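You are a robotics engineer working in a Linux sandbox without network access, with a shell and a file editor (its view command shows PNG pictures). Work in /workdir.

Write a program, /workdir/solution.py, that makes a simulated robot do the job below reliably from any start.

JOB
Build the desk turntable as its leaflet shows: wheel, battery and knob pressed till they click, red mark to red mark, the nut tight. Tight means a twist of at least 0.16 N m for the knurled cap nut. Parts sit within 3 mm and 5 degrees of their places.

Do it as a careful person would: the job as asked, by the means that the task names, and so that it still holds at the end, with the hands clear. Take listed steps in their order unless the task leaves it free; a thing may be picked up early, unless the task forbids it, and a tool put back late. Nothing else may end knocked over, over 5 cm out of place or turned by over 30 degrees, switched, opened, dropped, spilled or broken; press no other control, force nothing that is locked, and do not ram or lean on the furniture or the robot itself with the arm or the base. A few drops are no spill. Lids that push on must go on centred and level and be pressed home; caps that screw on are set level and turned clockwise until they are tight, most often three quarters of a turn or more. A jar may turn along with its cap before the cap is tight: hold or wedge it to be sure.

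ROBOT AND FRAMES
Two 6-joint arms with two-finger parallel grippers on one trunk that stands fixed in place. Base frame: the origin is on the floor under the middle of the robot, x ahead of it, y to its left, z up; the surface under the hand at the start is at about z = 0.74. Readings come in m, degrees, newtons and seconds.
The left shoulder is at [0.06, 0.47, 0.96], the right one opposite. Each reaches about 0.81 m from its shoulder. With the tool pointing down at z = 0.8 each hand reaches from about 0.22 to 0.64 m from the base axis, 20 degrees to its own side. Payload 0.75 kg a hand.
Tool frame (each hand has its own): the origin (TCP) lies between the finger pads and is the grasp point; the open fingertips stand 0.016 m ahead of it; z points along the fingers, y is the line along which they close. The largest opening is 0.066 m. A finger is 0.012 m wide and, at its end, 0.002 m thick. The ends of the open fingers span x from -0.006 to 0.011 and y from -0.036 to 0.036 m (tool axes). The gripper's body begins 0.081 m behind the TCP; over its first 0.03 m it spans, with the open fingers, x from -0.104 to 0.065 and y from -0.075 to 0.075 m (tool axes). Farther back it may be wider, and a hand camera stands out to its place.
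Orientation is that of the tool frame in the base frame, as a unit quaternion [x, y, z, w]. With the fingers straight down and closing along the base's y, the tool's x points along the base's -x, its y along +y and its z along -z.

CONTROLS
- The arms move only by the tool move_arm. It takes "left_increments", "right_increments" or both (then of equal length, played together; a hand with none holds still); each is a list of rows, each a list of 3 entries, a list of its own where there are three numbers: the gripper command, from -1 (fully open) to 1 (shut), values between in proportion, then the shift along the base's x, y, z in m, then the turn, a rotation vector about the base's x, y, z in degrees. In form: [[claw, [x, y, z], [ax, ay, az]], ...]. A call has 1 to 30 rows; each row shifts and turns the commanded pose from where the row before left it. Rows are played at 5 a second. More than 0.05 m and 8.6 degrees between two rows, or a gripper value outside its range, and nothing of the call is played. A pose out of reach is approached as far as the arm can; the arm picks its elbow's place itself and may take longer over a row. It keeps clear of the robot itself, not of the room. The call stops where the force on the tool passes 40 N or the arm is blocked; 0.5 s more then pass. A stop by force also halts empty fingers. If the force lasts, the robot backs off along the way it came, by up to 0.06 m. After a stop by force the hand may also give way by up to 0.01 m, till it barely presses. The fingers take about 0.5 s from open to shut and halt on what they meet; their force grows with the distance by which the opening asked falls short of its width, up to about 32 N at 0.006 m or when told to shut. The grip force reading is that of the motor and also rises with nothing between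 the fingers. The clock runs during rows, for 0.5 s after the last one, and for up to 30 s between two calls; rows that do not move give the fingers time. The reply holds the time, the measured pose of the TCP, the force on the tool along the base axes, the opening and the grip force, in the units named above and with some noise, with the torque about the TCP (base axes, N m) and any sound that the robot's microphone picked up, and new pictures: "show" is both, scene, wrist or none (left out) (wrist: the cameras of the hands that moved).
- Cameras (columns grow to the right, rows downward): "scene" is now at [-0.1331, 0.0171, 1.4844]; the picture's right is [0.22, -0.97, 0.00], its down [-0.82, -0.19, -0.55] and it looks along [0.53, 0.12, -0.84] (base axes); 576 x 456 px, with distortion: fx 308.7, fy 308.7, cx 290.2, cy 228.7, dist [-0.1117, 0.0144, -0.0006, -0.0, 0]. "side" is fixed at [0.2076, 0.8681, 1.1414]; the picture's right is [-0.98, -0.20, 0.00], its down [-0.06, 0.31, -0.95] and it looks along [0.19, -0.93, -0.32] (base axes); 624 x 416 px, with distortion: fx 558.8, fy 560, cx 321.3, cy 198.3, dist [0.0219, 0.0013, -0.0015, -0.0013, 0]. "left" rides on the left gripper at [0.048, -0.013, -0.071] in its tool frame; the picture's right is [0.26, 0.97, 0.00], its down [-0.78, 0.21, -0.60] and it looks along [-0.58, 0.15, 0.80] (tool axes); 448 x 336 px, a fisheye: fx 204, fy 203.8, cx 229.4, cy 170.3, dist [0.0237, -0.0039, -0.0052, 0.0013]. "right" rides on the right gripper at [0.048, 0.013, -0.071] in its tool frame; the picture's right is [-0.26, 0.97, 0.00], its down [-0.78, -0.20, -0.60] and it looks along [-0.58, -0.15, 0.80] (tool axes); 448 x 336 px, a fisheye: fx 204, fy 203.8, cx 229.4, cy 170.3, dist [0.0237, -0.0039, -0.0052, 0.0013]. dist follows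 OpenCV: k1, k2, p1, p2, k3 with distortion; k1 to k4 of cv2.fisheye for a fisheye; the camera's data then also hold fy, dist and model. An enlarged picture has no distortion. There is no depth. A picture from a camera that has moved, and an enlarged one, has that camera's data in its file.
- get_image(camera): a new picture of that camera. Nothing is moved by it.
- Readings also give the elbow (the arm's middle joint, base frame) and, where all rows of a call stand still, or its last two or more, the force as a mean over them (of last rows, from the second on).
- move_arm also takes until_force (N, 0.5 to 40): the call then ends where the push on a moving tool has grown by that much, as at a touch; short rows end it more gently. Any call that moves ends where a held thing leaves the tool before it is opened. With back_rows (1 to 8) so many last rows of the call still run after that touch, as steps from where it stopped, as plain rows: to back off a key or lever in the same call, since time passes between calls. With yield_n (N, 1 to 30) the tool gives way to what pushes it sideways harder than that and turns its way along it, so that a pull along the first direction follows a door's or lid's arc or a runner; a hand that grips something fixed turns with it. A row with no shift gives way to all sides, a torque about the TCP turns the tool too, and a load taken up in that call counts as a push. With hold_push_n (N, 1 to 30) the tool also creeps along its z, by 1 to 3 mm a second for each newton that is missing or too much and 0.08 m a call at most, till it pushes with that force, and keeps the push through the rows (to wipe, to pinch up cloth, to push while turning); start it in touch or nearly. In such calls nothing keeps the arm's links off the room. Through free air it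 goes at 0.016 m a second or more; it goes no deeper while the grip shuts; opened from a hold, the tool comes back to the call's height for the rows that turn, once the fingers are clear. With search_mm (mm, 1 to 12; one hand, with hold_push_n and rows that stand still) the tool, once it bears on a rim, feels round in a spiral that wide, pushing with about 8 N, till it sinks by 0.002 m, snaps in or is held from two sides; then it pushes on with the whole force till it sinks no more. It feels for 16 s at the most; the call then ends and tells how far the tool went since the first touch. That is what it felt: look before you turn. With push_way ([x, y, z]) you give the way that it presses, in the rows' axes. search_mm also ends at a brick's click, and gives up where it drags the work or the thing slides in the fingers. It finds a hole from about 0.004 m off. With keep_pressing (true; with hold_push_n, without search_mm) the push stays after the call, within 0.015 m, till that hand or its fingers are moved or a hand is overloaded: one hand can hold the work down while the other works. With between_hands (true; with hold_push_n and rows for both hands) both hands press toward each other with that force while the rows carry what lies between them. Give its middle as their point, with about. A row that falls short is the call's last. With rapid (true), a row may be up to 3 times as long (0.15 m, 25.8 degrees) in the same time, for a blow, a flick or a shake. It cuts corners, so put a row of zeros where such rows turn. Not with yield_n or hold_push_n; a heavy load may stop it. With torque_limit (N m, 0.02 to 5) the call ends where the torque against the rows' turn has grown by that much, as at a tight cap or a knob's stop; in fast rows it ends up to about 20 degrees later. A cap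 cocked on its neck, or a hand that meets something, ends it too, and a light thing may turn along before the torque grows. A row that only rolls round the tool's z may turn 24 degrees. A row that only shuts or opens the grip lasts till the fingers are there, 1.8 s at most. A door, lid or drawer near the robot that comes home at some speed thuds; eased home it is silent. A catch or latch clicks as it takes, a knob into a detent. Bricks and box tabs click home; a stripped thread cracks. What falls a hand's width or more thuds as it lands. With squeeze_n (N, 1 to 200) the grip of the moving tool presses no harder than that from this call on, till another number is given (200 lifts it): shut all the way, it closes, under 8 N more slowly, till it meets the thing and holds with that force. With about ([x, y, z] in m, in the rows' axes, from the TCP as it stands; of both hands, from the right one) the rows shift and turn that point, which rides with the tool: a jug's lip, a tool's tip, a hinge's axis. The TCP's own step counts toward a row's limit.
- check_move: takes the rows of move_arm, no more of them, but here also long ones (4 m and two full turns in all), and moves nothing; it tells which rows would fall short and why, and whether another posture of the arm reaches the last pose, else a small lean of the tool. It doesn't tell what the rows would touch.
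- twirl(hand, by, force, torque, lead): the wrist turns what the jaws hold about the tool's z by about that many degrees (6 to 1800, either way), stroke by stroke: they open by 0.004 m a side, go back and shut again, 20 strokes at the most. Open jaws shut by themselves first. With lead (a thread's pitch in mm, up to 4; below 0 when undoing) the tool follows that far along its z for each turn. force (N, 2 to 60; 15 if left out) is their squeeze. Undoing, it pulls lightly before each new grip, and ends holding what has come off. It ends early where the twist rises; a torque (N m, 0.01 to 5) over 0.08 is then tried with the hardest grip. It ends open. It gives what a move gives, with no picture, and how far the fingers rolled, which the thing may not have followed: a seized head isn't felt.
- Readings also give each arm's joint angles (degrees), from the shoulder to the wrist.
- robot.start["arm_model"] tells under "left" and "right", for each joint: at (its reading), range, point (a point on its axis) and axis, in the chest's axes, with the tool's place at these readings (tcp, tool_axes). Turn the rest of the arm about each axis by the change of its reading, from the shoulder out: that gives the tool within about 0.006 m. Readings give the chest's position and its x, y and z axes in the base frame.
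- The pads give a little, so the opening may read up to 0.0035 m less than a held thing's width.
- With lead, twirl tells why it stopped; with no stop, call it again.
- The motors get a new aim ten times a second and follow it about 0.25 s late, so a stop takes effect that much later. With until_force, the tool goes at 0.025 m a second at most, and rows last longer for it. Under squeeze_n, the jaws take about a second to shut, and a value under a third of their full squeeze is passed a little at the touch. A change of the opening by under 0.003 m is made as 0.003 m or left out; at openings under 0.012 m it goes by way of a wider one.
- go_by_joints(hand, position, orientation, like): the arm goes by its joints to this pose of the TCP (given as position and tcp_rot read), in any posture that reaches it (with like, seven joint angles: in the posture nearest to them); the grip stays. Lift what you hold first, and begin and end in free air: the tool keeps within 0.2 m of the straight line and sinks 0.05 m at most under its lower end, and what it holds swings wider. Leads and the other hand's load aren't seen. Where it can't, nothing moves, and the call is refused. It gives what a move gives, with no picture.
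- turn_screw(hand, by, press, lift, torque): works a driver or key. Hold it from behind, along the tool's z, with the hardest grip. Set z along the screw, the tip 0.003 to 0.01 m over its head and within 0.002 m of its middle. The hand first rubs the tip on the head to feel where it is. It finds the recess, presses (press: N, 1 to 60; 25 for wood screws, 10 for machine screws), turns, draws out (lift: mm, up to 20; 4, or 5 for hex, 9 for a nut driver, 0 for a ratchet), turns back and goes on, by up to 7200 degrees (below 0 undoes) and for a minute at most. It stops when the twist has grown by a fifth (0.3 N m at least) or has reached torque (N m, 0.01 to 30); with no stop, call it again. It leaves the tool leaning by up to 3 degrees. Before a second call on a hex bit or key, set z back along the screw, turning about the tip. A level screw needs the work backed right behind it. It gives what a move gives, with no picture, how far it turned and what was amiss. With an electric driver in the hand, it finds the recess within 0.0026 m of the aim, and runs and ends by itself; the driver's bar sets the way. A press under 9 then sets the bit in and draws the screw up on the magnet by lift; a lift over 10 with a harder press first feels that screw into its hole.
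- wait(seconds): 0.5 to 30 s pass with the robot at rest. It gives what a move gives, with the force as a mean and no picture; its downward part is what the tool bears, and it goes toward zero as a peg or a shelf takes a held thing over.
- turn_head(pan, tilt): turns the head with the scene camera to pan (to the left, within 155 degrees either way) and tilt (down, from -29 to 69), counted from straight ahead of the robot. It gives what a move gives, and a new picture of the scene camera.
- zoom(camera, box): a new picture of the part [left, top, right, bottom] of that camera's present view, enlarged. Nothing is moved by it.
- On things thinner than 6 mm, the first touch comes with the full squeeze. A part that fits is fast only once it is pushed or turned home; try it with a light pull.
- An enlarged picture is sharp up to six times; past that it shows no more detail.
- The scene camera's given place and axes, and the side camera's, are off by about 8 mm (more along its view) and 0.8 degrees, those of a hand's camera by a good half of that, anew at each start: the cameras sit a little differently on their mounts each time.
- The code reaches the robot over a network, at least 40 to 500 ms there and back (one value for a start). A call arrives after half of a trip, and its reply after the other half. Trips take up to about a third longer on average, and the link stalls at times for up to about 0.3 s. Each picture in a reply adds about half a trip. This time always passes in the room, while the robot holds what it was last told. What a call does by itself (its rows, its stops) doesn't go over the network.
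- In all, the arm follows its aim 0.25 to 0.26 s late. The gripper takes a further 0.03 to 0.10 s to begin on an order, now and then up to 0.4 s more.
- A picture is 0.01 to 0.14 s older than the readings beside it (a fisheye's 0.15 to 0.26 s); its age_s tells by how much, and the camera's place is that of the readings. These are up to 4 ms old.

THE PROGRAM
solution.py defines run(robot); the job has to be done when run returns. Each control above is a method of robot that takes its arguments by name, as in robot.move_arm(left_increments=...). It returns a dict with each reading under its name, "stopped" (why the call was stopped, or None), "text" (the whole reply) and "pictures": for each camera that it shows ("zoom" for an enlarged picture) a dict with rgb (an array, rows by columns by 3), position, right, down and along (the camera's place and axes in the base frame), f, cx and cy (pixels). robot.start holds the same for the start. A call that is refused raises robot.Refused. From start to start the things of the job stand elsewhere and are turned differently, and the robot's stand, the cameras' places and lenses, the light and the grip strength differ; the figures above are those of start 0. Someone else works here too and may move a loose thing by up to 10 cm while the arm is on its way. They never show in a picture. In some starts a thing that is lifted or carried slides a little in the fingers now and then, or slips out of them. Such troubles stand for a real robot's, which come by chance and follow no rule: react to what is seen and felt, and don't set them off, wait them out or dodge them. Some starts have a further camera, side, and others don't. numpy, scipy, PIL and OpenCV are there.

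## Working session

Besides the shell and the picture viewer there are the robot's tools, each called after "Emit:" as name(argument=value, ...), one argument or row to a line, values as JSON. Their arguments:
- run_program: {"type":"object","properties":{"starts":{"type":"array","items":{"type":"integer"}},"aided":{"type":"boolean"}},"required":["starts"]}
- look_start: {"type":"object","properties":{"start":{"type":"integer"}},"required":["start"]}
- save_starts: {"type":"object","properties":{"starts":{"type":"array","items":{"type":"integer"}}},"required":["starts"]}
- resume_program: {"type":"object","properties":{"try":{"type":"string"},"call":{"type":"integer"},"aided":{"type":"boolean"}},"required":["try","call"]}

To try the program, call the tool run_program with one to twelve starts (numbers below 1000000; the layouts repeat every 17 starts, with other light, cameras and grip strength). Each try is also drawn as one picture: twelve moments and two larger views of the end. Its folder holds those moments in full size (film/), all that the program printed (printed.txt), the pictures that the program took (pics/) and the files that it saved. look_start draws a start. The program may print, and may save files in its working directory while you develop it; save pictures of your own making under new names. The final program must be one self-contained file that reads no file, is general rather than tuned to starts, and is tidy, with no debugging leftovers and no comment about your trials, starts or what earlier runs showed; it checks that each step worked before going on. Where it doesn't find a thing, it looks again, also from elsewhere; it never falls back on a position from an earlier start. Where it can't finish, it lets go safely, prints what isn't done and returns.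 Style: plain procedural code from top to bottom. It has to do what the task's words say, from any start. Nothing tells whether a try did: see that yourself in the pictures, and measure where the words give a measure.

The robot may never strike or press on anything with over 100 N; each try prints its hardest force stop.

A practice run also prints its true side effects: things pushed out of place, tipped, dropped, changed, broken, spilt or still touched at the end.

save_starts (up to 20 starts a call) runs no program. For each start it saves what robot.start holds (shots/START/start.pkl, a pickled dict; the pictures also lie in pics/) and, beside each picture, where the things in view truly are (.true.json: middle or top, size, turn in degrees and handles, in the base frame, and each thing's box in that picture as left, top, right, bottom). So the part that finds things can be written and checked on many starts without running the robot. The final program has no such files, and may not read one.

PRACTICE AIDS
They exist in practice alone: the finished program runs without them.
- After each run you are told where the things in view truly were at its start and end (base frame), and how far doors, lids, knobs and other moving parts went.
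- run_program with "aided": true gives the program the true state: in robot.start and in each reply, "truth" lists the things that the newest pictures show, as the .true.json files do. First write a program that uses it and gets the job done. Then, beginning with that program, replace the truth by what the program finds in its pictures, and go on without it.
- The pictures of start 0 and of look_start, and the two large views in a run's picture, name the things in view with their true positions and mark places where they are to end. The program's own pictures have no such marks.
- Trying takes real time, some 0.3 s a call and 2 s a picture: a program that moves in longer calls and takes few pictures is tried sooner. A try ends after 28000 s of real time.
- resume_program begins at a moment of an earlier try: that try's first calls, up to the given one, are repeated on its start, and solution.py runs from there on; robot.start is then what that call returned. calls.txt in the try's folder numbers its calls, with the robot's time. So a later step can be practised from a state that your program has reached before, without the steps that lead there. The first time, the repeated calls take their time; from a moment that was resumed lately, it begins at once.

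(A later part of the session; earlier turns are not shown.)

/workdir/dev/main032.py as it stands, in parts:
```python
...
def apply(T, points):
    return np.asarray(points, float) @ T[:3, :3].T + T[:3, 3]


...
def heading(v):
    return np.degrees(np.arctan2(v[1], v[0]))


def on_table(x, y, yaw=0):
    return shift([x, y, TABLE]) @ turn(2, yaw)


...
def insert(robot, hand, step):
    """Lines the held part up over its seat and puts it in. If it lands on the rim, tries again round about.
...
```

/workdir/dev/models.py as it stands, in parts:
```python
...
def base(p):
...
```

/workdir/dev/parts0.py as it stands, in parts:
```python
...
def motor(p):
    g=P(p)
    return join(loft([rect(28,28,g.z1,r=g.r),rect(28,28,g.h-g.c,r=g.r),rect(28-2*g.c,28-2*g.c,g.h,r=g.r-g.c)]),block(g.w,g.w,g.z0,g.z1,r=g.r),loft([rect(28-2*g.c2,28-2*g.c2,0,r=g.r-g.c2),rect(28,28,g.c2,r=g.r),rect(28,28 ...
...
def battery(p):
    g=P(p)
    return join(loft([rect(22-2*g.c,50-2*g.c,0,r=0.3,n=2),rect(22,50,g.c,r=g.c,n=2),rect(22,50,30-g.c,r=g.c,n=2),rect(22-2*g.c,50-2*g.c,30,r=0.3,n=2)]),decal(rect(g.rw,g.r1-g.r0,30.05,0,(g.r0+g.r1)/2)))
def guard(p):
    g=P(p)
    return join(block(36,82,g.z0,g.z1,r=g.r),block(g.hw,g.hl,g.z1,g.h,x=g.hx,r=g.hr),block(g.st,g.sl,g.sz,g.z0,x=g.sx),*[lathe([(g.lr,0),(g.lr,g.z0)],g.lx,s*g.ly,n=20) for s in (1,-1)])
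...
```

Emit:
run_program(
  starts=[99,100,101,102,103,104,105,106,107,108,109,110],
)

```text
start 99: the program ran to its end; ended at 1094 s after 520 calls; force stops 0; side effects: none; picture: runs/032_start99/film.png
truly, at the start (base frame, m): turntable base middle [0.548, -0.017, 0.781], turned 76.0 degrees; roller middle [0.567, 0.248, 0.752], turned -123.0 degrees; roller middle [0.306, 0.104, 0.752], turned -148.0 degrees; roller middle [0.405, 0.185, 0.752], turned -100.0 degrees; brass bearing middle [0.313, 0.219, 0.754], turned -89.0 degrees; stepper motor middle [0.441, -0.233, 0.76], turned -85.0 degrees; dotted platter middle [0.59, -0.314, 0.755], turned 0.0 degrees; wheel guard middle [0.379, -0.167, 0.768], turned -86.0 degrees; drive wheel middle [0.377, 0.054, 0.747], turned 65.0 degrees; knurled cap nut middle [0.353, -0.252, 0.748], turned 175.0 degrees; battery pack middle [0.459, -0.316, 0.751], turned 111.0 degrees; speed knob middle [0.288, -0.006, 0.75], turned -20.0 degrees; roller holder middle [0.523, 0.185, 0.756], turned -90.0 degrees; white plug middle [0.346, -0.429, 0.746], turned 0.0 degrees; green plug middle [0.405, -0.429, 0.745], turned 0.0 degrees; white plug middle [0.3, -0.429, 0.746], turned 0.0 degrees
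truly, at the end (base frame, m): turntable base middle [0.334, 0.004, 0.781], turned 50.0 degrees; roller middle [0.288, 0.015, 0.77], turned 110.0 degrees; roller middle [0.274, -0.069, 0.77], turned -130.0 degrees; roller middle [0.355, -0.039, 0.77], turned -10.0 degrees; brass bearing middle [0.306, -0.031, 0.769], turned -31.0 degrees; stepper motor middle [0.36, 0.035, 0.768], turned -129.0 degrees; dotted platter middle [0.306, -0.031, 0.797], turned -37.0 degrees; wheel guard middle [0.366, 0.042, 0.783], turned 50.0 degrees; drive wheel middle [0.36, 0.035, 0.786], turned 59.0 degrees; knurled cap nut middle [0.305, -0.031, 0.82], turned 17.0 degrees; battery pack middle [0.378, 0.097, 0.763], turned 51.0 degrees; speed knob middle [0.435, 0.051, 0.766], turned 88.0 degrees; white plug middle [0.3, -0.429, 0.746], turned 0.0 degrees; white lead middle [0.323, -0.544, 0.743]; white plug middle [0.346, -0.429, 0.746], turned 0.0 degrees; laser module middle [0.458, 0.52, 0.761], turned -90.0 degrees
The turntable is built.

start 100: the program ran to its end; ended at 1072 s after 552 calls; force stops 0; side effects: none; picture: runs/032_start100/film.png
truly, at the start (base frame, m): turntable base middle [0.473, 0.035, 0.781], turned -90.0 degrees; roller middle [0.347, 0.247, 0.752], turned -178.0 degrees; roller middle [0.585, 0.245, 0.752], turned -117.0 degrees; roller middle [0.522, 0.19, 0.751], turned -114.0 degrees; brass bearing middle [0.279, 0.056, 0.754], turned 26.0 degrees; stepper motor middle [0.332, 0.072, 0.76], turned 20.0 degrees; dotted platter middle [0.52, -0.213, 0.755], turned 32.0 degrees; wheel guard middle [0.27, 0.243, 0.768], turned 162.0 degrees; drive wheel middle [0.305, -0.035, 0.747], turned 70.0 degrees; knurled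 cap nut middle [0.378, -0.183, 0.748], turned -51.0 degrees; battery pack middle [0.319, -0.13, 0.751], turned -178.0 degrees; speed knob middle [0.314, -0.191, 0.75], turned -50.0 degrees; roller holder middle [0.473, 0.235, 0.756], turned -90.0 degrees; white plug middle [0.296, -0.379, 0.746], turned 0.0 degrees; green plug middle [0.355, -0.379, 0.745], turned 0.0 degrees; white plug middle [0.25, -0.379, 0.746], turned 0.0 degrees
truly, at the end (base frame, m): turntable base middle [0.338, 0.01, 0.781], turned -55.0 degrees; roller middle [0.284, 0.088, 0.77], turned 125.0 degrees; roller middle [0.291, 0.002, 0.77], turned -115.0 degrees; roller middle [0.362, 0.051, 0.77], turned -175.0 degrees; brass bearing middle [0.312, 0.047, 0.769], turned 3.0 degrees; stepper motor middle [0.36, -0.023, 0.768], turned -55.0 degrees; dotted platter middle [0.312, 0.047, 0.797], turned 50.0 degrees; wheel guard middle [0.366, -0.031, 0.783], turned -55.0 degrees; drive wheel middle [0.36, -0.023, 0.786], turned 57.0 degrees; knurled cap nut middle [0.312, 0.047, 0.82], turned 158.0 degrees; battery pack middle [0.415, -0.058, 0.763], turned -56.0 degrees; speed knob middle [0.355, -0.099, 0.765], turned 2.0 degrees; copper heat sink middle [0.408, 0.5, 0.757], turned -84.0 degrees; white lead middle [0.273, -0.493, 0.743]; laser module middle [0.408, 0.57, 0.761], turned -90.0 degrees; green lead middle [0.378, -0.493, 0.743]
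The turntable is built.

start 101: the program ran to its end; ended at 1227 s after 560 calls; force stops 0; side effects: none; picture: runs/032_start101/film.png
truly, at the start (base frame, m): turntable base middle [0.536, -0.021, 0.781], turned -86.0 degrees; roller middle [0.33, -0.054, 0.752], turned 31.0 degrees; roller middle [0.341, 0.228, 0.752], turned 90.0 degrees; roller middle [0.36, 0.077, 0.752], turned -29.0 degrees; brass bearing middle [0.333, 0.008, 0.754], turned -22.0 degrees; stepper motor middle [0.293, 0.088, 0.76], turned 42.0 degrees; dotted platter middle [0.525, -0.303, 0.755], turned -174.0 degrees; wheel guard middle [0.409, -0.094, 0.768], turned -177.0 degrees; drive wheel middle [0.389, 0.215, 0.747], turned 48.0 degrees; knurled cap nut middle [0.414, 0.069, 0.748], turned -44.0 degrees; battery pack middle [0.414, -0.197, 0.751], turned 7.0 degrees; speed knob middle [0.358, -0.128, 0.75], turned 85.0 degrees; roller holder middle [0.523, 0.185, 0.756], turned -90.0 degrees; white plug middle [0.3, -0.429, 0.746], turned 0.0 degrees; white plug middle [0.346, -0.429, 0.746], turned 0.0 degrees; green plug middle [0.405, -0.429, 0.745], turned 0.0 degrees
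truly, at the end (base frame, m): turntable base middle [0.343, -0.132, 0.781], turned -63.0 degrees; roller middle [0.373, -0.095, 0.77], turned -4.0 degrees; roller middle [0.295, -0.134, 0.77], turned 56.0 degrees; roller middle [0.301, -0.048, 0.77], turned -63.0 degrees; brass bearing middle [0.323, -0.092, 0.769], turned 43.0 degrees; stepper motor middle [0.361, -0.168, 0.768], turned 27.0 degrees; dotted platter middle [0.323, -0.092, 0.797], turned -149.0 degrees; wheel guard middle [0.365, -0.177, 0.783], turned -64.0 degrees; drive wheel middle [0.361, -0.168, 0.786], turned -89.0 degrees; knurled cap nut middle [0.322, -0.092, 0.82], turned 178.0 degrees; battery pack middle [0.41, -0.211, 0.763], turned -64.0 degrees; speed knob middle [0.344, -0.243, 0.765], turned 129.0 degrees; white plug middle [0.3, -0.429, 0.746], turned 0.0 degrees; white lead middle [0.323, -0.544, 0.743]; white plug middle [0.346, -0.429, 0.746], turned 0.0 degrees; green plug middle [0.405, -0.429, 0.745], turned 0.0 degrees
The turntable is built.

start 102: the program ran to its end; ended at 904 s after 541 calls; force stops 0; side effects: none; picture: runs/032_start102/film.png
truly, at the start (base frame, m): turntable base middle [0.54, 0.07, 0.781], turned -92.0 degrees; roller middle [0.498, 0.353, 0.752], turned -3.0 degrees; roller middle [0.425, 0.349, 0.752], turned 26.0 degrees; roller middle [0.439, 0.22, 0.753], turned 10.0 degrees; brass bearing middle [0.367, 0.147, 0.754], turned -140.0 degrees; stepper motor middle [0.395, 0.082, 0.76], turned -71.0 degrees; dotted platter middle [0.503, -0.162, 0.755], turned -92.0 degrees; wheel guard middle [0.373, -0.143, 0.768], turned -143.0 degrees; drive wheel middle [0.315, -0.06, 0.747], turned 167.0 degrees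; knurled cap nut middle [0.288, -0.01, 0.748], turned 14.0 degrees; battery pack middle [0.385, 0.009, 0.751], turned -29.0 degrees; speed knob middle [0.303, 0.171, 0.75], turned 161.0 degrees; roller holder middle [0.485, 0.28, 0.756], turned -86.0 degrees; white plug middle [0.346, -0.329, 0.746], turned 0.0 degrees; white plug middle [0.3, -0.329, 0.746], turned 0.0 degrees; green plug middle [0.405, -0.329, 0.745], turned 0.0 degrees
truly, at the end (base frame, m): turntable base middle [0.363, 0.067, 0.781], turned -56.0 degrees; roller middle [0.31, 0.146, 0.77], turned -56.0 degrees; roller middle [0.387, 0.107, 0.77], turned 4.0 degrees; roller middle [0.316, 0.06, 0.77], turned -116.0 degrees; brass bearing middle [0.338, 0.104, 0.769], turned -149.0 degrees; stepper motor middle [0.385, 0.034, 0.768], turned 34.0 degrees; dotted platter middle [0.338, 0.104, 0.797], turned -63.0 degrees; wheel guard middle [0.391, 0.025, 0.783], turned -56.0 degrees; drive wheel middle [0.385, 0.034, 0.786], turned 112.0 degrees; knurled cap nut middle [0.338, 0.104, 0.82], turned 11.0 degrees; battery pack middle [0.439, -0.002, 0.763], turned -57.0 degrees; speed knob middle [0.379, -0.043, 0.765], turned 72.0 degrees; white lead middle [0.323, -0.444, 0.743]; blue plug middle [0.3, -0.584, 0.745], turned 0.0 degrees; blue plug middle [0.346, -0.584, 0.745], turned 0.0 degrees; copper heat sink middle [0.458, 0.55, 0.757], turned -84.0 degrees
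The turntable is built.

start 103: the program ran to its end; ended at 1007 s after 536 calls; force stops 0; side effects: none; picture: runs/032_start103/film.png
truly, at the start (base frame, m): turntable base middle [0.5, 0.032, 0.781], turned -78.0 degrees; roller middle [0.489, 0.256, 0.764], turned -30.0 degrees; roller middle [0.349, 0.093, 0.752], turned 148.0 degrees; roller middle [0.444, 0.256, 0.764], turned -12.0 degrees; brass bearing middle [0.358, 0.183, 0.754], turned 6.0 degrees; stepper motor middle [0.35, 0.234, 0.76], turned -71.0 degrees; dotted platter middle [0.505, -0.222, 0.755], turned -102.0 degrees; wheel guard middle [0.317, -0.039, 0.768], turned -76.0 degrees; drive wheel middle [0.244, 0.205, 0.747], turned -89.0 degrees; knurled cap nut middle [0.242, 0.264, 0.748], turned 97.0 degrees; battery pack middle [0.325, -0.111, 0.751], turned 120.0 degrees; speed knob middle [0.275, -0.172, 0.75], turned -175.0 degrees; roller holder middle [0.486, 0.231, 0.756], turned -88.0 degrees; copper heat sink middle [0.408, 0.5, 0.757], turned -84.0 degrees; white plug middle [0.296, -0.379, 0.746], turned 0.0 degrees; white plug middle [0.25, -0.379, 0.746], turned 0.0 degrees
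truly, at the end (base frame, m): turntable base middle [0.342, 0.034, 0.781], turned -73.0 degrees; roller middle [0.377, 0.065, 0.77], turned -13.0 degrees; roller middle [0.315, 0.124, 0.77], turned 107.0 degrees; roller middle [0.296, 0.04, 0.77], turned 47.0 degrees; brass bearing middle [0.329, 0.077, 0.769], turned 1.0 degrees; stepper motor middle [0.354, -0.005, 0.768], turned -73.0 degrees; dotted platter middle [0.329, 0.077, 0.797], turned -86.0 degrees; wheel guard middle [0.357, -0.014, 0.783], turned -73.0 degrees; drive wheel middle [0.354, -0.005, 0.786], turned -28.0 degrees; knurled cap nut middle [0.329, 0.077, 0.82], turned 176.0 degrees; battery pack middle [0.396, -0.055, 0.763], turned -73.0 degrees; speed knob middle [0.326, -0.076, 0.765], turned -129.0 degrees; copper heat sink middle [0.408, 0.5, 0.757], turned -84.0 degrees; white lead middle [0.273, -0.493, 0.743]; laser module middle [0.408, 0.57, 0.761], turned -90.0 degrees; green lead middle [0.378, -0.493, 0.743]
The turntable is built.

start 104: the program ran to its end; ended at 956 s after 554 calls; force stops 0; side effects: none; picture: runs/032_start104/film.png
truly, at the start (base frame, m): turntable base middle [0.534, -0.006, 0.781], turned -105.0 degrees; roller middle [0.337, 0.104, 0.752], turned 78.0 degrees; roller middle [0.295, 0.096, 0.752], turned -108.0 degrees; roller middle [0.54, 0.245, 0.752], turned 138.0 degrees; brass bearing middle [0.374, 0.176, 0.754], turned 161.0 degrees; stepper motor middle [0.311, 0.219, 0.76], turned 100.0 degrees; dotted platter middle [0.576, -0.263, 0.755], turned -81.0 degrees; wheel guard middle [0.339, -0.088, 0.768], turned -102.0 degrees; drive wheel middle [0.35, 0.035, 0.747], turned 95.0 degrees; knurled cap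 nut middle [0.3, -0.258, 0.748], turned -19.0 degrees; battery pack middle [0.444, -0.284, 0.751], turned 27.0 degrees; speed knob middle [0.38, -0.163, 0.75], turned -127.0 degrees; roller holder middle [0.525, 0.201, 0.756], turned -90.0 degrees; copper heat sink middle [0.458, 0.45, 0.757], turned -84.0 degrees; white plug middle [0.3, -0.429, 0.746], turned 0.0 degrees; white plug middle [0.346, -0.429, 0.746], turned 0.0 degrees
truly, at the end (base frame, m): turntable base middle [0.338, -0.131, 0.781], turned -101.0 degrees; roller middle [0.384, -0.12, 0.77], turned 139.0 degrees; roller middle [0.357, -0.038, 0.77], turned -101.0 degrees; roller middle [0.299, -0.103, 0.77], turned -161.0 degrees; brass bearing middle [0.347, -0.087, 0.769], turned -164.0 degrees; stepper motor middle [0.33, -0.17, 0.768], turned 79.0 degrees; dotted platter middle [0.347, -0.087, 0.797], turned -93.0 degrees; wheel guard middle [0.329, -0.18, 0.783], turned -101.0 degrees; drive wheel middle [0.33, -0.17, 0.786], turned -16.0 degrees; knurled cap nut middle [0.347, -0.087, 0.82], turned 142.0 degrees; battery pack middle [0.343, -0.234, 0.763], turned -101.0 degrees; speed knob middle [0.272, -0.22, 0.765], turned -144.0 degrees; white plug middle [0.3, -0.429, 0.746], turned 0.0 degrees; white lead middle [0.323, -0.543, 0.743]; white plug middle [0.346, -0.429, 0.746], turned 0.0 degrees; green plug middle [0.405, -0.429, 0.745], turned 0.0 degrees
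The turntable is built.

start 105: the program ran to its end; ended at 968 s after 533 calls; force stops 0; side effects: none; picture: runs/032_start105/film.png
truly, at the start (base frame, m): turntable base middle [0.493, 0.116, 0.781], turned -92.0 degrees; roller middle [0.273, 0.14, 0.752], turned 128.0 degrees; roller middle [0.34, 0.108, 0.752], turned -111.0 degrees; roller middle [0.349, 0.27, 0.764], turned -52.0 degrees; brass bearing middle [0.35, 0.39, 0.754], turned -129.0 degrees; stepper motor middle [0.359, -0.001, 0.76], turned -82.0 degrees; dotted platter middle [0.447, -0.149, 0.755], turned 161.0 degrees; wheel guard middle [0.325, 0.048, 0.768], turned -90.0 degrees; drive wheel middle [0.245, 0.207, 0.747], turned -145.0 degrees; knurled cap nut middle [0.269, -0.017, 0.748], turned 116.0 degrees; battery pack middle [0.302, -0.151, 0.751], turned 116.0 degrees; speed knob middle [0.262, -0.086, 0.75], turned 27.0 degrees; roller holder middle [0.389, 0.3, 0.756], turned -85.0 degrees; green plug middle [0.355, -0.279, 0.745], turned 0.0 degrees; white plug middle [0.296, -0.279, 0.746], turned 0.0 degrees; green plug middle [0.401, -0.279, 0.745], turned 0.0 degrees
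truly, at the end (base frame, m): turntable base middle [0.333, 0.057, 0.781], turned -77.0 degrees; roller middle [0.37, 0.086, 0.77], turned 163.0 degrees; roller middle [0.312, 0.149, 0.77], turned -77.0 degrees; roller middle [0.287, 0.067, 0.77], turned -137.0 degrees; brass bearing middle [0.323, 0.101, 0.769], turned -168.0 degrees; stepper motor middle [0.342, 0.017, 0.768], turned -77.0 degrees; dotted platter middle [0.323, 0.101, 0.797], turned -171.0 degrees; wheel guard middle [0.344, 0.008, 0.783], turned -77.0 degrees; drive wheel middle [0.342, 0.017, 0.786], turned -103.0 degrees; knurled cap nut middle [0.323, 0.101, 0.82], turned 178.0 degrees; battery pack middle [0.379, -0.035, 0.763], turned -77.0 degrees; speed knob middle [0.308, -0.051, 0.765], turned -45.0 degrees; blue plug middle [0.296, -0.534, 0.745], turned 0.0 degrees; red plug middle [0.355, -0.534, 0.746], turned 0.0 degrees; blue plug middle [0.25, -0.534, 0.745], turned 0.0 degrees; red plug middle [0.401, -0.534, 0.746], turned 0.0 degrees
The turntable is built.

start 106: the program ran to its end; ended at 1058 s after 621 calls; force stops 0; side effects: none; picture: runs/032_start106/film.png
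truly, at the start (base frame, m): turntable base middle [0.566, 0.008, 0.781], turned -90.0 degrees; roller middle [0.61, 0.177, 0.764], turned 145.0 degrees; roller middle [0.493, 0.17, 0.764], turned 58.0 degrees; roller middle [0.44, 0.242, 0.752], turned -133.0 degrees; brass bearing middle [0.306, 0.173, 0.754], turned 122.0 degrees; stepper motor middle [0.349, 0.003, 0.76], turned -89.0 degrees; dotted platter middle [0.59, -0.273, 0.755], turned 101.0 degrees; wheel guard middle [0.423, -0.02, 0.768], turned -36.0 degrees; drive wheel middle [0.436, 0.097, 0.747], turned 172.0 degrees; knurled cap nut middle [0.405, -0.214, 0.748], turned 159.0 degrees; battery pack middle [0.445, -0.155, 0.751], turned 82.0 degrees; speed knob middle [0.317, -0.174, 0.75], turned -130.0 degrees; roller holder middle [0.523, 0.185, 0.756], turned -90.0 degrees; white plug middle [0.346, -0.429, 0.746], turned 0.0 degrees; green plug middle [0.405, -0.429, 0.745], turned 0.0 degrees; green plug middle [0.451, -0.429, 0.745], turned 0.0 degrees
truly, at the end (base frame, m): turntable base middle [0.363, 0.033, 0.781], turned -64.0 degrees; roller middle [0.315, 0.032, 0.77], turned 56.0 degrees; roller middle [0.394, 0.069, 0.77], turned -4.0 degrees; roller middle [0.322, 0.118, 0.77], turned 116.0 degrees; brass bearing middle [0.344, 0.073, 0.769], turned 101.0 degrees; stepper motor middle [0.381, -0.003, 0.768], turned -154.0 degrees; dotted platter middle [0.344, 0.073, 0.797], turned 111.0 degrees; wheel guard middle [0.385, -0.012, 0.783], turned -64.0 degrees; drive wheel middle [0.381, -0.003, 0.786], turned 85.0 degrees; knurled cap nut middle [0.344, 0.073, 0.82], turned -92.0 degrees; battery pack middle [0.429, -0.047, 0.763], turned -64.0 degrees; speed knob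 middle [0.363, -0.078, 0.765], turned -93.0 degrees; white plug middle [0.3, -0.429, 0.746], turned 0.0 degrees; white lead middle [0.323, -0.544, 0.743]; white plug middle [0.346, -0.429, 0.746], turned 0.0 degrees; green plug middle [0.405, -0.429, 0.745], turned 0.0 degrees
The turntable is built.

start 107: the program ran to its end; ended at 1025 s after 569 calls; force stops 0; side effects: none; picture: runs/032_start107/film.png
truly, at the start (base frame, m): turntable base middle [0.517, 0.01, 0.781], turned -92.0 degrees; roller middle [0.369, 0.088, 0.752], turned -62.0 degrees; roller middle [0.628, -0.086, 0.752], turned -71.0 degrees; roller middle [0.561, 0.242, 0.752], turned 54.0 degrees; brass bearing middle [0.328, 0.219, 0.754], turned 115.0 degrees; stepper motor middle [0.644, -0.017, 0.76], turned 141.0 degrees; dotted platter middle [0.579, -0.27, 0.755], turned -167.0 degrees; wheel guard middle [0.328, -0.097, 0.768], turned -57.0 degrees; drive wheel middle [0.316, 0.118, 0.747], turned -159.0 degrees; knurled cap nut middle [0.307, 0.038, 0.748], turned 54.0 degrees; battery pack middle [0.351, -0.29, 0.751], turned 104.0 degrees; speed knob middle [0.329, -0.213, 0.75], turned 28.0 degrees; roller holder middle [0.523, 0.185, 0.756], turned -90.0 degrees; copper heat sink middle [0.458, 0.45, 0.757], turned -84.0 degrees; white plug middle [0.3, -0.429, 0.746], turned 0.0 degrees; white plug middle [0.346, -0.429, 0.746], turned 0.0 degrees
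truly, at the end (base frame, m): turntable base middle [0.365, -0.135, 0.781], turned -87.0 degrees; roller middle [0.36, -0.04, 0.77], turned -87.0 degrees; roller middle [0.32, -0.118, 0.77], turned 33.0 degrees; roller middle [0.407, -0.113, 0.77], turned 154.0 degrees; brass bearing middle [0.362, -0.091, 0.769], turned 169.0 degrees; stepper motor middle [0.367, -0.175, 0.768], turned -86.0 degrees; dotted platter middle [0.362, -0.091, 0.797], turned -178.0 degrees; wheel guard middle [0.368, -0.185, 0.783], turned -87.0 degrees; drive wheel middle [0.367, -0.175, 0.786], turned -126.0 degrees; knurled cap nut middle [0.362, -0.09, 0.82], turned -120.0 degrees; battery pack middle [0.395, -0.234, 0.763], turned -87.0 degrees; speed knob middle [0.323, -0.238, 0.765], turned 36.0 degrees; white plug middle [0.3, -0.429, 0.746], turned 0.0 degrees; white lead middle [0.323, -0.544, 0.743]; white plug middle [0.346, -0.429, 0.746], turned 0.0 degrees; green plug middle [0.405, -0.429, 0.745], turned 0.0 degrees
The turntable is built.

start 108: the program ran to its end; ended at 1158 s after 661 calls; force stops 0; side effects: none; picture: runs/032_start108/film.png
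truly, at the start (base frame, m): turntable base middle [0.537, 0.007, 0.781], turned -89.0 degrees; roller middle [0.456, 0.242, 0.751], turned 17.0 degrees; roller middle [0.382, 0.248, 0.752], turned 151.0 degrees; roller middle [0.302, 0.188, 0.752], turned -103.0 degrees; brass bearing middle [0.413, -0.011, 0.754], turned -4.0 degrees; stepper motor middle [0.361, -0.223, 0.76], turned 15.0 degrees; dotted platter middle [0.532, -0.262, 0.755], turned -38.0 degrees; wheel guard middle [0.345, -0.112, 0.768], turned 85.0 degrees; drive wheel middle [0.401, 0.122, 0.747], turned 141.0 degrees; knurled cap nut middle [0.339, 0.018, 0.748], turned -88.0 degrees; battery pack middle [0.368, -0.319, 0.751], turned 42.0 degrees; speed knob middle [0.424, 0.041, 0.75], turned -110.0 degrees; roller holder middle [0.561, 0.201, 0.756], turned -88.0 degrees; white plug middle [0.3, -0.429, 0.746], turned 0.0 degrees; white plug middle [0.346, -0.429, 0.746], turned 0.0 degrees; green plug middle [0.405, -0.429, 0.745], turned 0.0 degrees
truly, at the end (base frame, m): turntable base middle [0.388, -0.094, 0.781], turned -38.0 degrees; roller middle [0.346, -0.117, 0.77], turned 82.0 degrees; roller middle [0.314, -0.036, 0.77], turned 142.0 degrees; roller middle [0.399, -0.048, 0.77], turned -158.0 degrees; brass bearing middle [0.353, -0.067, 0.769], turned -22.0 degrees; stepper motor middle [0.42, -0.119, 0.768], turned 52.0 degrees; dotted platter middle [0.353, -0.067, 0.797], turned -16.0 degrees; wheel guard middle [0.428, -0.125, 0.783], turned -38.0 degrees; drive wheel middle [0.42, -0.119, 0.786], turned 37.0 degrees; knurled cap nut middle [0.353, -0.066, 0.82], turned 146.0 degrees; battery pack middle [0.483, -0.136, 0.763], turned -38.0 degrees; speed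 knob middle [0.438, -0.193, 0.765], turned -55.0 degrees; white plug middle [0.3, -0.429, 0.746], turned 0.0 degrees; white lead middle [0.323, -0.544, 0.743]; white plug middle [0.346, -0.429, 0.746], turned 0.0 degrees; green plug middle [0.405, -0.429, 0.745], turned 0.0 degrees
The turntable is built.

start 109: the program ran to its end; ended at 1239 s after 573 calls; force stops 0; side effects: none; picture: runs/032_start109/film.png
truly, at the start (base frame, m): turntable base middle [0.523, -0.015, 0.781], turned -90.0 degrees; roller middle [0.351, 0.059, 0.752], turned 175.0 degrees; roller middle [0.637, 0.11, 0.752], turned -12.0 degrees; roller middle [0.433, 0.226, 0.752], turned 32.0 degrees; brass bearing middle [0.321, 0.169, 0.754], turned -29.0 degrees; stepper motor middle [0.295, 0.049, 0.76], turned 33.0 degrees; dotted platter middle [0.526, -0.237, 0.755], turned 98.0 degrees; wheel guard middle [0.321, -0.032, 0.768], turned 36.0 degrees; drive wheel middle [0.375, 0.083, 0.747], turned 10.0 degrees; knurled cap nut middle [0.393, -0.049, 0.748], turned 64.0 degrees; battery pack middle [0.311, -0.347, 0.751], turned -171.0 degrees; speed knob middle [0.381, -0.232, 0.75], turned 90.0 degrees; roller holder middle [0.501, 0.182, 0.756], turned -87.0 degrees; copper heat sink middle [0.458, 0.45, 0.757], turned -84.0 degrees; white plug middle [0.346, -0.429, 0.746], turned 0.0 degrees; white plug middle [0.3, -0.429, 0.746], turned 0.0 degrees
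truly, at the end (base frame, m): turntable base middle [0.36, 0.025, 0.781], turned -67.0 degrees; roller middle [0.324, 0.113, 0.77], turned 112.0 degrees; roller middle [0.392, 0.061, 0.77], turned -7.0 degrees; roller middle [0.313, 0.027, 0.77], turned 53.0 degrees; brass bearing middle [0.343, 0.067, 0.769], turned -58.0 degrees; stepper motor middle [0.376, -0.012, 0.768], turned 23.0 degrees; dotted platter middle [0.343, 0.067, 0.797], turned 105.0 degrees; wheel guard middle [0.38, -0.021, 0.783], turned -67.0 degrees; drive wheel middle [0.376, -0.012, 0.786], turned 125.0 degrees; knurled cap nut middle [0.343, 0.067, 0.82], turned -63.0 degrees; battery pack middle [0.422, -0.058, 0.763], turned -68.0 degrees; speed knob middle [0.354, -0.086, 0.765], turned 130.0 degrees; white lead middle [0.323, -0.544, 0.743]; white plug middle [0.3, -0.429, 0.746], turned 0.0 degrees; white plug middle [0.346, -0.429, 0.746], turned 0.0 degrees; laser module middle [0.458, 0.52, 0.761], turned -90.0 degrees
The turntable is built.

start 110: the program ran to its end; ended at 1123 s after 586 calls; force stops 0; side effects: none; picture: runs/032_start110/film.png
truly, at the start (base frame, m): turntable base middle [0.544, -0.074, 0.781], turned -76.0 degrees; roller middle [0.36, 0.087, 0.752], turned -20.0 degrees; roller middle [0.382, 0.187, 0.752], turned -162.0 degrees; roller middle [0.608, 0.187, 0.752], turned 17.0 degrees; brass bearing middle [0.298, 0.164, 0.754], turned 25.0 degrees; stepper motor middle [0.379, -0.22, 0.76], turned -160.0 degrees; dotted platter middle [0.53, -0.316, 0.755], turned -167.0 degrees; wheel guard middle [0.366, -0.323, 0.768], turned 58.0 degrees; drive wheel middle [0.33, 0.108, 0.747], turned 134.0 degrees; knurled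 cap nut middle [0.343, 0.01, 0.748], turned 99.0 degrees; battery pack middle [0.382, -0.06, 0.751], turned 166.0 degrees; speed knob middle [0.383, -0.128, 0.75], turned -41.0 degrees; roller holder middle [0.523, 0.135, 0.756], turned -90.0 degrees; copper heat sink middle [0.458, 0.4, 0.757], turned -84.0 degrees
truly, at the end (base frame, m): turntable base middle [0.394, -0.109, 0.781], turned -39.0 degrees; roller middle [0.32, -0.05, 0.77], turned -39.0 degrees; roller middle [0.406, -0.063, 0.77], turned 21.0 degrees; roller middle [0.352, -0.13, 0.77], turned 81.0 degrees; brass bearing middle [0.359, -0.081, 0.769], turned 83.0 degrees; stepper motor middle [0.426, -0.134, 0.768], turned -129.0 degrees; dotted platter middle [0.36, -0.081, 0.797], turned -136.0 degrees; wheel guard middle [0.434, -0.14, 0.783], turned -39.0 degrees; drive wheel middle [0.426, -0.134, 0.786], turned 38.0 degrees; knurled cap nut middle [0.359, -0.081, 0.82], turned 162.0 degrees; battery pack middle [0.488, -0.152, 0.763], turned -39.0 degrees; speed knob middle [0.443, -0.209, 0.765], turned -30.0 degrees; white plug middle [0.3, -0.479, 0.746], turned 0.0 degrees; white plug middle [0.346, -0.479, 0.746], turned 0.0 degrees; green plug middle [0.405, -0.479, 0.745], turned 0.0 degrees; white lead middle [0.323, -0.594, 0.743]
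The turntable is built.
```

View /workdir/runs/032_start108/film.png

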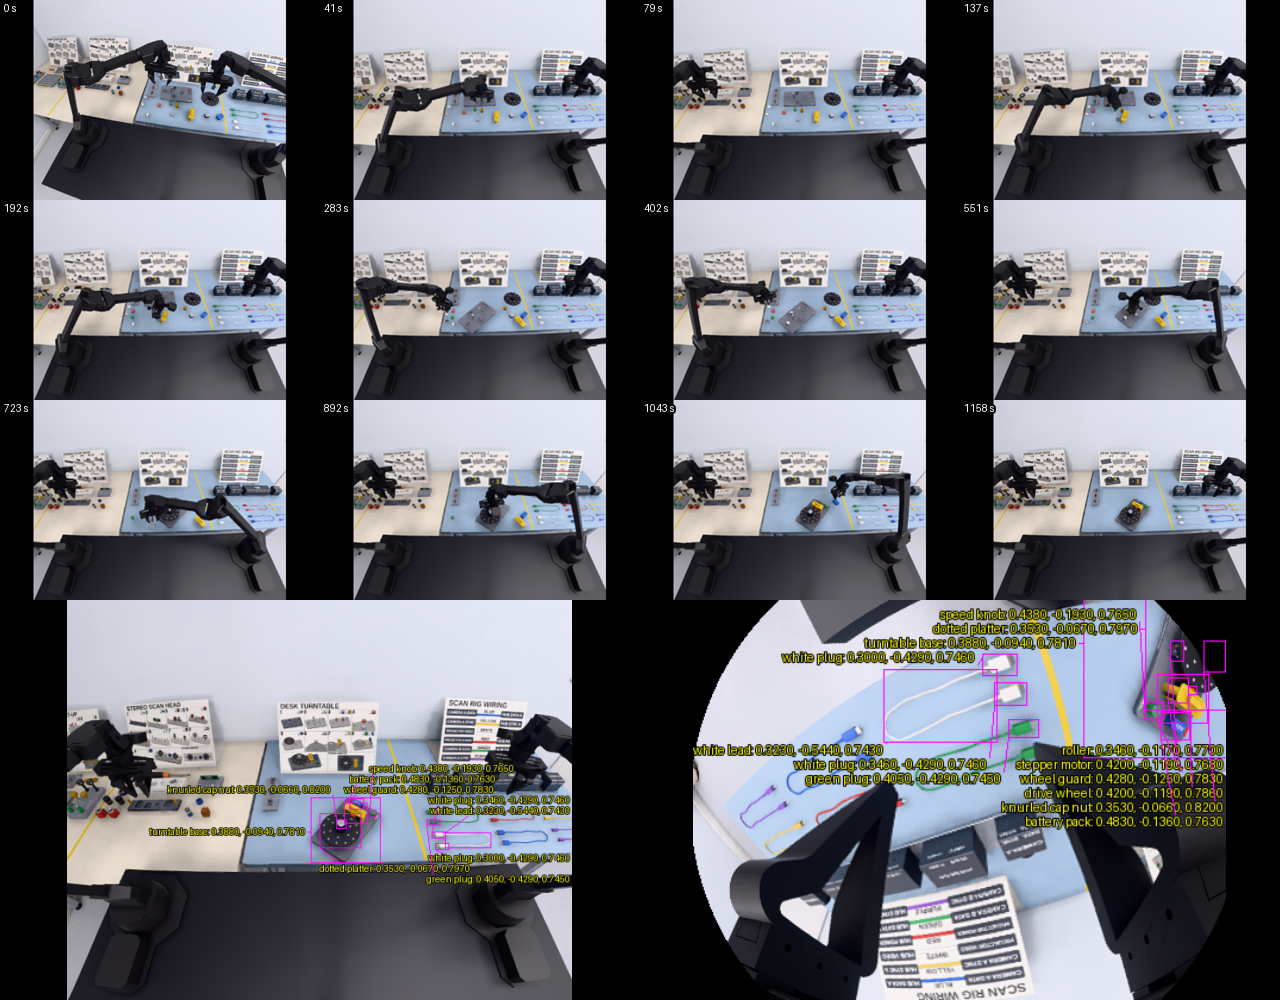

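```bash
cd /workdir; ls runs/032_start108 runs/032_start108/film; cat runs/032_start108/printed.txt; tail -5 runs/032_start108/calls.txt | cut -c1-200; grep -c . runs/032_start108/calls.txt; grep -il "snap\|thud" runs/032_start1*/*.txt
```

```text
runs/032_start108:
calls.txt
film
film.png
pics
printed.txt
solution.py

runs/032_start108/film:
00_0s.png
01_41s.png
02_79s.png
03_137s.png
04_192s.png
05_283s.png
06_402s.png
07_551s.png
08_723s.png
09_892s.png
10_1043s.png
11_1158s.png
The turntable is built.
657 1147.8 s go_by_joints
658 1153.5 s move_arm
659 1153.7 s zoom
660 1155.3 s move_arm
661 1157.5 s go_by_joints
661
```

```bash
cd /workdir; cat > chk.py <<'E'
import sys,numpy as np
sys.path.insert(0,'dev'); import main as M
# order: base(x y yaw) 3 rollers(x y z yaw) bearing motor(yaw) platter guard(yaw) wheel nut battery(yaw) knob
def check(s,txt):
    v=[list(map(float,p.split())) for p in txt.split(';')]
    B=M.on_table(*v[0]); Bi=np.linalg.inv(B); worst=0; wa=0; zs=[]
    kinds=['roller']*3+['bearing','motor','platter','guard','wheel','nut','battery','knob']
    Z=dict(roller=770,bearing=769,motor=768,wheel=786,platter=797,nut=820,guard=783,knob=765,battery=763)
    for k,p in zip(kinds,v[1:]):
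        seats=[S for kk,S in M.STEPS if kk==k]; loc=M.apply(Bi,[p[0],p[1],0])[:2]
        S=min(seats,key=lambda S:np.linalg.norm(S[:2,3]-loc)); worst=max(worst,np.linalg.norm(S[:2,3]-loc)); zs.append(p[2]-Z[k])
        if len(p)>3:
            per={'roller':180,'motor':90}.get(k,360); ref=v[0][2]+(M.heading(S[:,2]) if k=='roller' else 0)
            wa=max(wa,abs((p[3]-ref+per/2)%per-per/2))
    print(s,'xy %.1f'%worst,'yaw %.0f'%wa,'dz',min(zs),max(zs))
for l in sys.stdin:
    if l.strip(): check(*l.split(':'))
E
python3 chk.py <<'E'
99:334 4 50;288 15 770 110;274 -69 770 -130;355 -39 770 -10;306 -31 769;360 35 768 -129;306 -31 797;366 42 783 50;360 35 786;305 -31 820;378 97 763 51;435 51 766
100:338 10 -55;284 88 770 125;291 2 770 -115;362 51 770 -175;312 47 769;360 -23 768 -55;312 47 797;366 -31 783 -55;360 -23 786;312 47 820;415 -58 763 -56;355 -99 765
101:343 -132 -63;373 -95 770 -4;295 -134 770 56;301 -48 770 -63;323 -92 769;361 -168 768 27;323 -92 797;365 -177 783 -64;361 -168 786;322 -92 820;410 -211 763 -64;344 -243 765
102:363 67 -56;310 146 770 -56;387 107 770 4;316 60 770 -116;338 104 769;385 34 768 34;338 104 797;391 25 783 -56;385 34 786;338 104 820;439 -2 763 -57;379 -43 765
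103:342 34 -73;377 65 770 -13;315 124 770 107;296 40 770 47;329 77 769;354 -5 768 -73;329 77 797;357 -14 783 -73;354 -5 786;329 77 820;396 -55 763 -73;326 -76 765
104:338 -131 -101;384 -120 770 139;357 -38 770 -101;299 -103 770 -161;347 -87 769;330 -170 768 79;347 -87 797;329 -180 783 -101;330 -170 786;347 -87 820;343 -234 763 -101;272 -220 765
105:333 57 -77;370 86 770 163;312 149 770 -77;287 67 770 -137;323 101 769;342 17 768 -77;323 101 797;344 8 783 -77;342 17 786;323 101 820;379 -35 763 -77;308 -51 765
106:363 33 -64;315 32 770 56;394 69 770 -4;322 118 770 116;344 73 769;381 -3 768 -154;344 73 797;385 -12 783 -64;381 -3 786;344 73 820;429 -47 763 -64;363 -78 765
107:365 -135 -87;360 -40 770 -87;320 -118 770 33;407 -113 770 154;362 -91 769;367 -175 768 -86;362 -91 797;368 -185 783 -87;367 -175 786;362 -90 820;395 -234 763 -87;323 -238 765
108:388 -94 -38;346 -117 770 82;314 -36 770 142;399 -48 770 -158;353 -67 769;420 -119 768 52;353 -67 797;428 -125 783 -38;420 -119 786;353 -66 820;483 -136 763 -38;438 -193 765
109:360 25 -67;324 113 770 112;392 61 770 -7;313 27 770 53;343 67 769;376 -12 768 23;343 67 797;380 -21 783 -67;376 -12 786;343 67 820;422 -58 763 -68;354 -86 765
110:394 -109 -39;320 -50 770 -39;406 -63 770 21;352 -130 770 81;359 -81 769;426 -134 768 -129;360 -81 797;434 -140 783 -39;426 -134 786;359 -81 820;488 -152 763 -39;443 -209 765
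E
cat st.py | head -40; cat dl
```

```text
99 xy 1.5 yaw 1 dz 0.0 1.0
100 xy 1.1 yaw 1 dz 0.0 0.0
101 xy 1.6 yaw 1 dz 0.0 0.0
102 xy 1.1 yaw 1 dz 0.0 0.0
103 xy 1.3 yaw 0 dz 0.0 0.0
104 xy 0.9 yaw 0 dz 0.0 0.0
105 xy 0.9 yaw 0 dz 0.0 0.0
106 xy 1.3 yaw 0 dz 0.0 0.0
107 xy 1.1 yaw 1 dz 0.0 0.0
108 xy 1.3 yaw 0 dz 0.0 0.0
109 xy 1.2 yaw 1 dz 0.0 0.0
110 xy 1.5 yaw 0 dz 0.0 0.0
import re,glob,sys,numpy as np,collections
np.set_printoptions(precision=2,suppress=True,linewidth=200)
I=collections.defaultdict(list); C=collections.defaultdict(list); Hd=collections.defaultdict(list); P=collections.defaultdict(list); B=[]
K=['roller']*3+'motor bearing wheel platter nut guard knob battery'.split()
for f in sorted(sum([glob.glob(f'runs/{p}*/log.txt') for p in sys.argv[1:]],[])):
    part=None; n=0
    for l in open(f):
        if m:=re.search(r'\] +advance (\w+)',l): part=m[1]
        if m:=re.search(r'= inspect \w+ (\w+).*\[\[(.*)\]\] (\S+)',l): I[m[1]].append(float(m[2].split(',')[-1])*(-1 if m[3]=='None' else 1))
        if m:=re.search(r'= check_seat \w+ (\d+) .*(True|False)\) \[\[(.*?)\]\] \[(.*)\]',l): C[K[int(m[1])]].append([float(m[3].split(',')[-1]),*map(float,m[4].split())])
        if m:=re.search(r'= find_held .*\[\[(.*?)\]\]',l): Hd[part].append(float(m[1])); n+=1
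        if m:=re.search(r'= find_base .*\[\[(.*?)\]\]',l): B.append(float(m[1].split(',')[-1].strip(' [')))
        if re.search(r'\] +insert ',l): n=0
        if re.search(r'= insert ',l): P[part].append(n if '<' in l else -n)
print('inspect'); [print(' ',k,len(v),np.sort(v)[:8],np.median(v)) for k,v in I.items()]
print('held'); [print(' ',k,len(v),np.sort(v)[:6],np.median(v)) for k,v in Hd.items()]
print('base',np.sort(B)[:10],np.median(B))
print('seat')
for k,v in C.items():
    v=np.array(v); print(' ',k,len(v),'q',v[:,0].min(),'xy',np.sort(np.hypot(v[:,1],v[:,2]))[-3:],'z',np.percentile(v[:,3],[0,10,50,90,100]),'ang',np.sort(np.linalg.norm(v[:,4:],axis=1))[-3:])
print('pecks'); [print(' ',k,dict(sorted(collections.Counter(v).items()))) for k,v in P.items()]
#!/bin/bash
# dl RUN from to : drop log
grep -E "DROP|TRUE|EXC|Error|retrieve [a-z]|make_room [a-z]|look_around|= plan .* -> None|= pick .*None|<< |= insert.*None|audit|heard thud" runs/$1/log.txt | grep -v "= look_around\|= audit\|= retrieve" | awk -v a=${2:-0} -v b=${3:-99999} '{n=substr($0,2,4)+0; if(n>=a&&n<=b) print}' | sed -E 's/^\[ *([0-9]+) +([0-9]+)\.[0-9]\] */\1 /; s/ +/ /g; s/ (left|right) / /; s/ = / /; s/-> None//; s/(plan [a-z]+( [0-9])?) <[^>]*>/\1/; s/\.[0-9]([, ])/\1/g; s/the commanded pose is now.*//' | awk '{k=$0; sub(/^[0-9]+ /,"",k); if(k!=p)print; p=k}' | cut -c1-${W:-150}
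```

```bash
cd /workdir
cp dev/stub.py solution.py; cat solution.py; grep -h "= twist_nut" runs/031*/log.txt | awk '{print $NF}' | tr '\n' ' '; rm -rf runs/01[0-9]_start*/pics runs/02[0-6]_start*/pics; du -sh runs
```

```text
import sys; sys.path.insert(0,'/workdir/dev')
import harness as H
def run(robot): H.go(robot)
0.28 0.23 0.28 0.30 0.28 0.22 0.28 0.34 0.27 0.35 0.28 0.31 0.34 0.27 23G	runs
```

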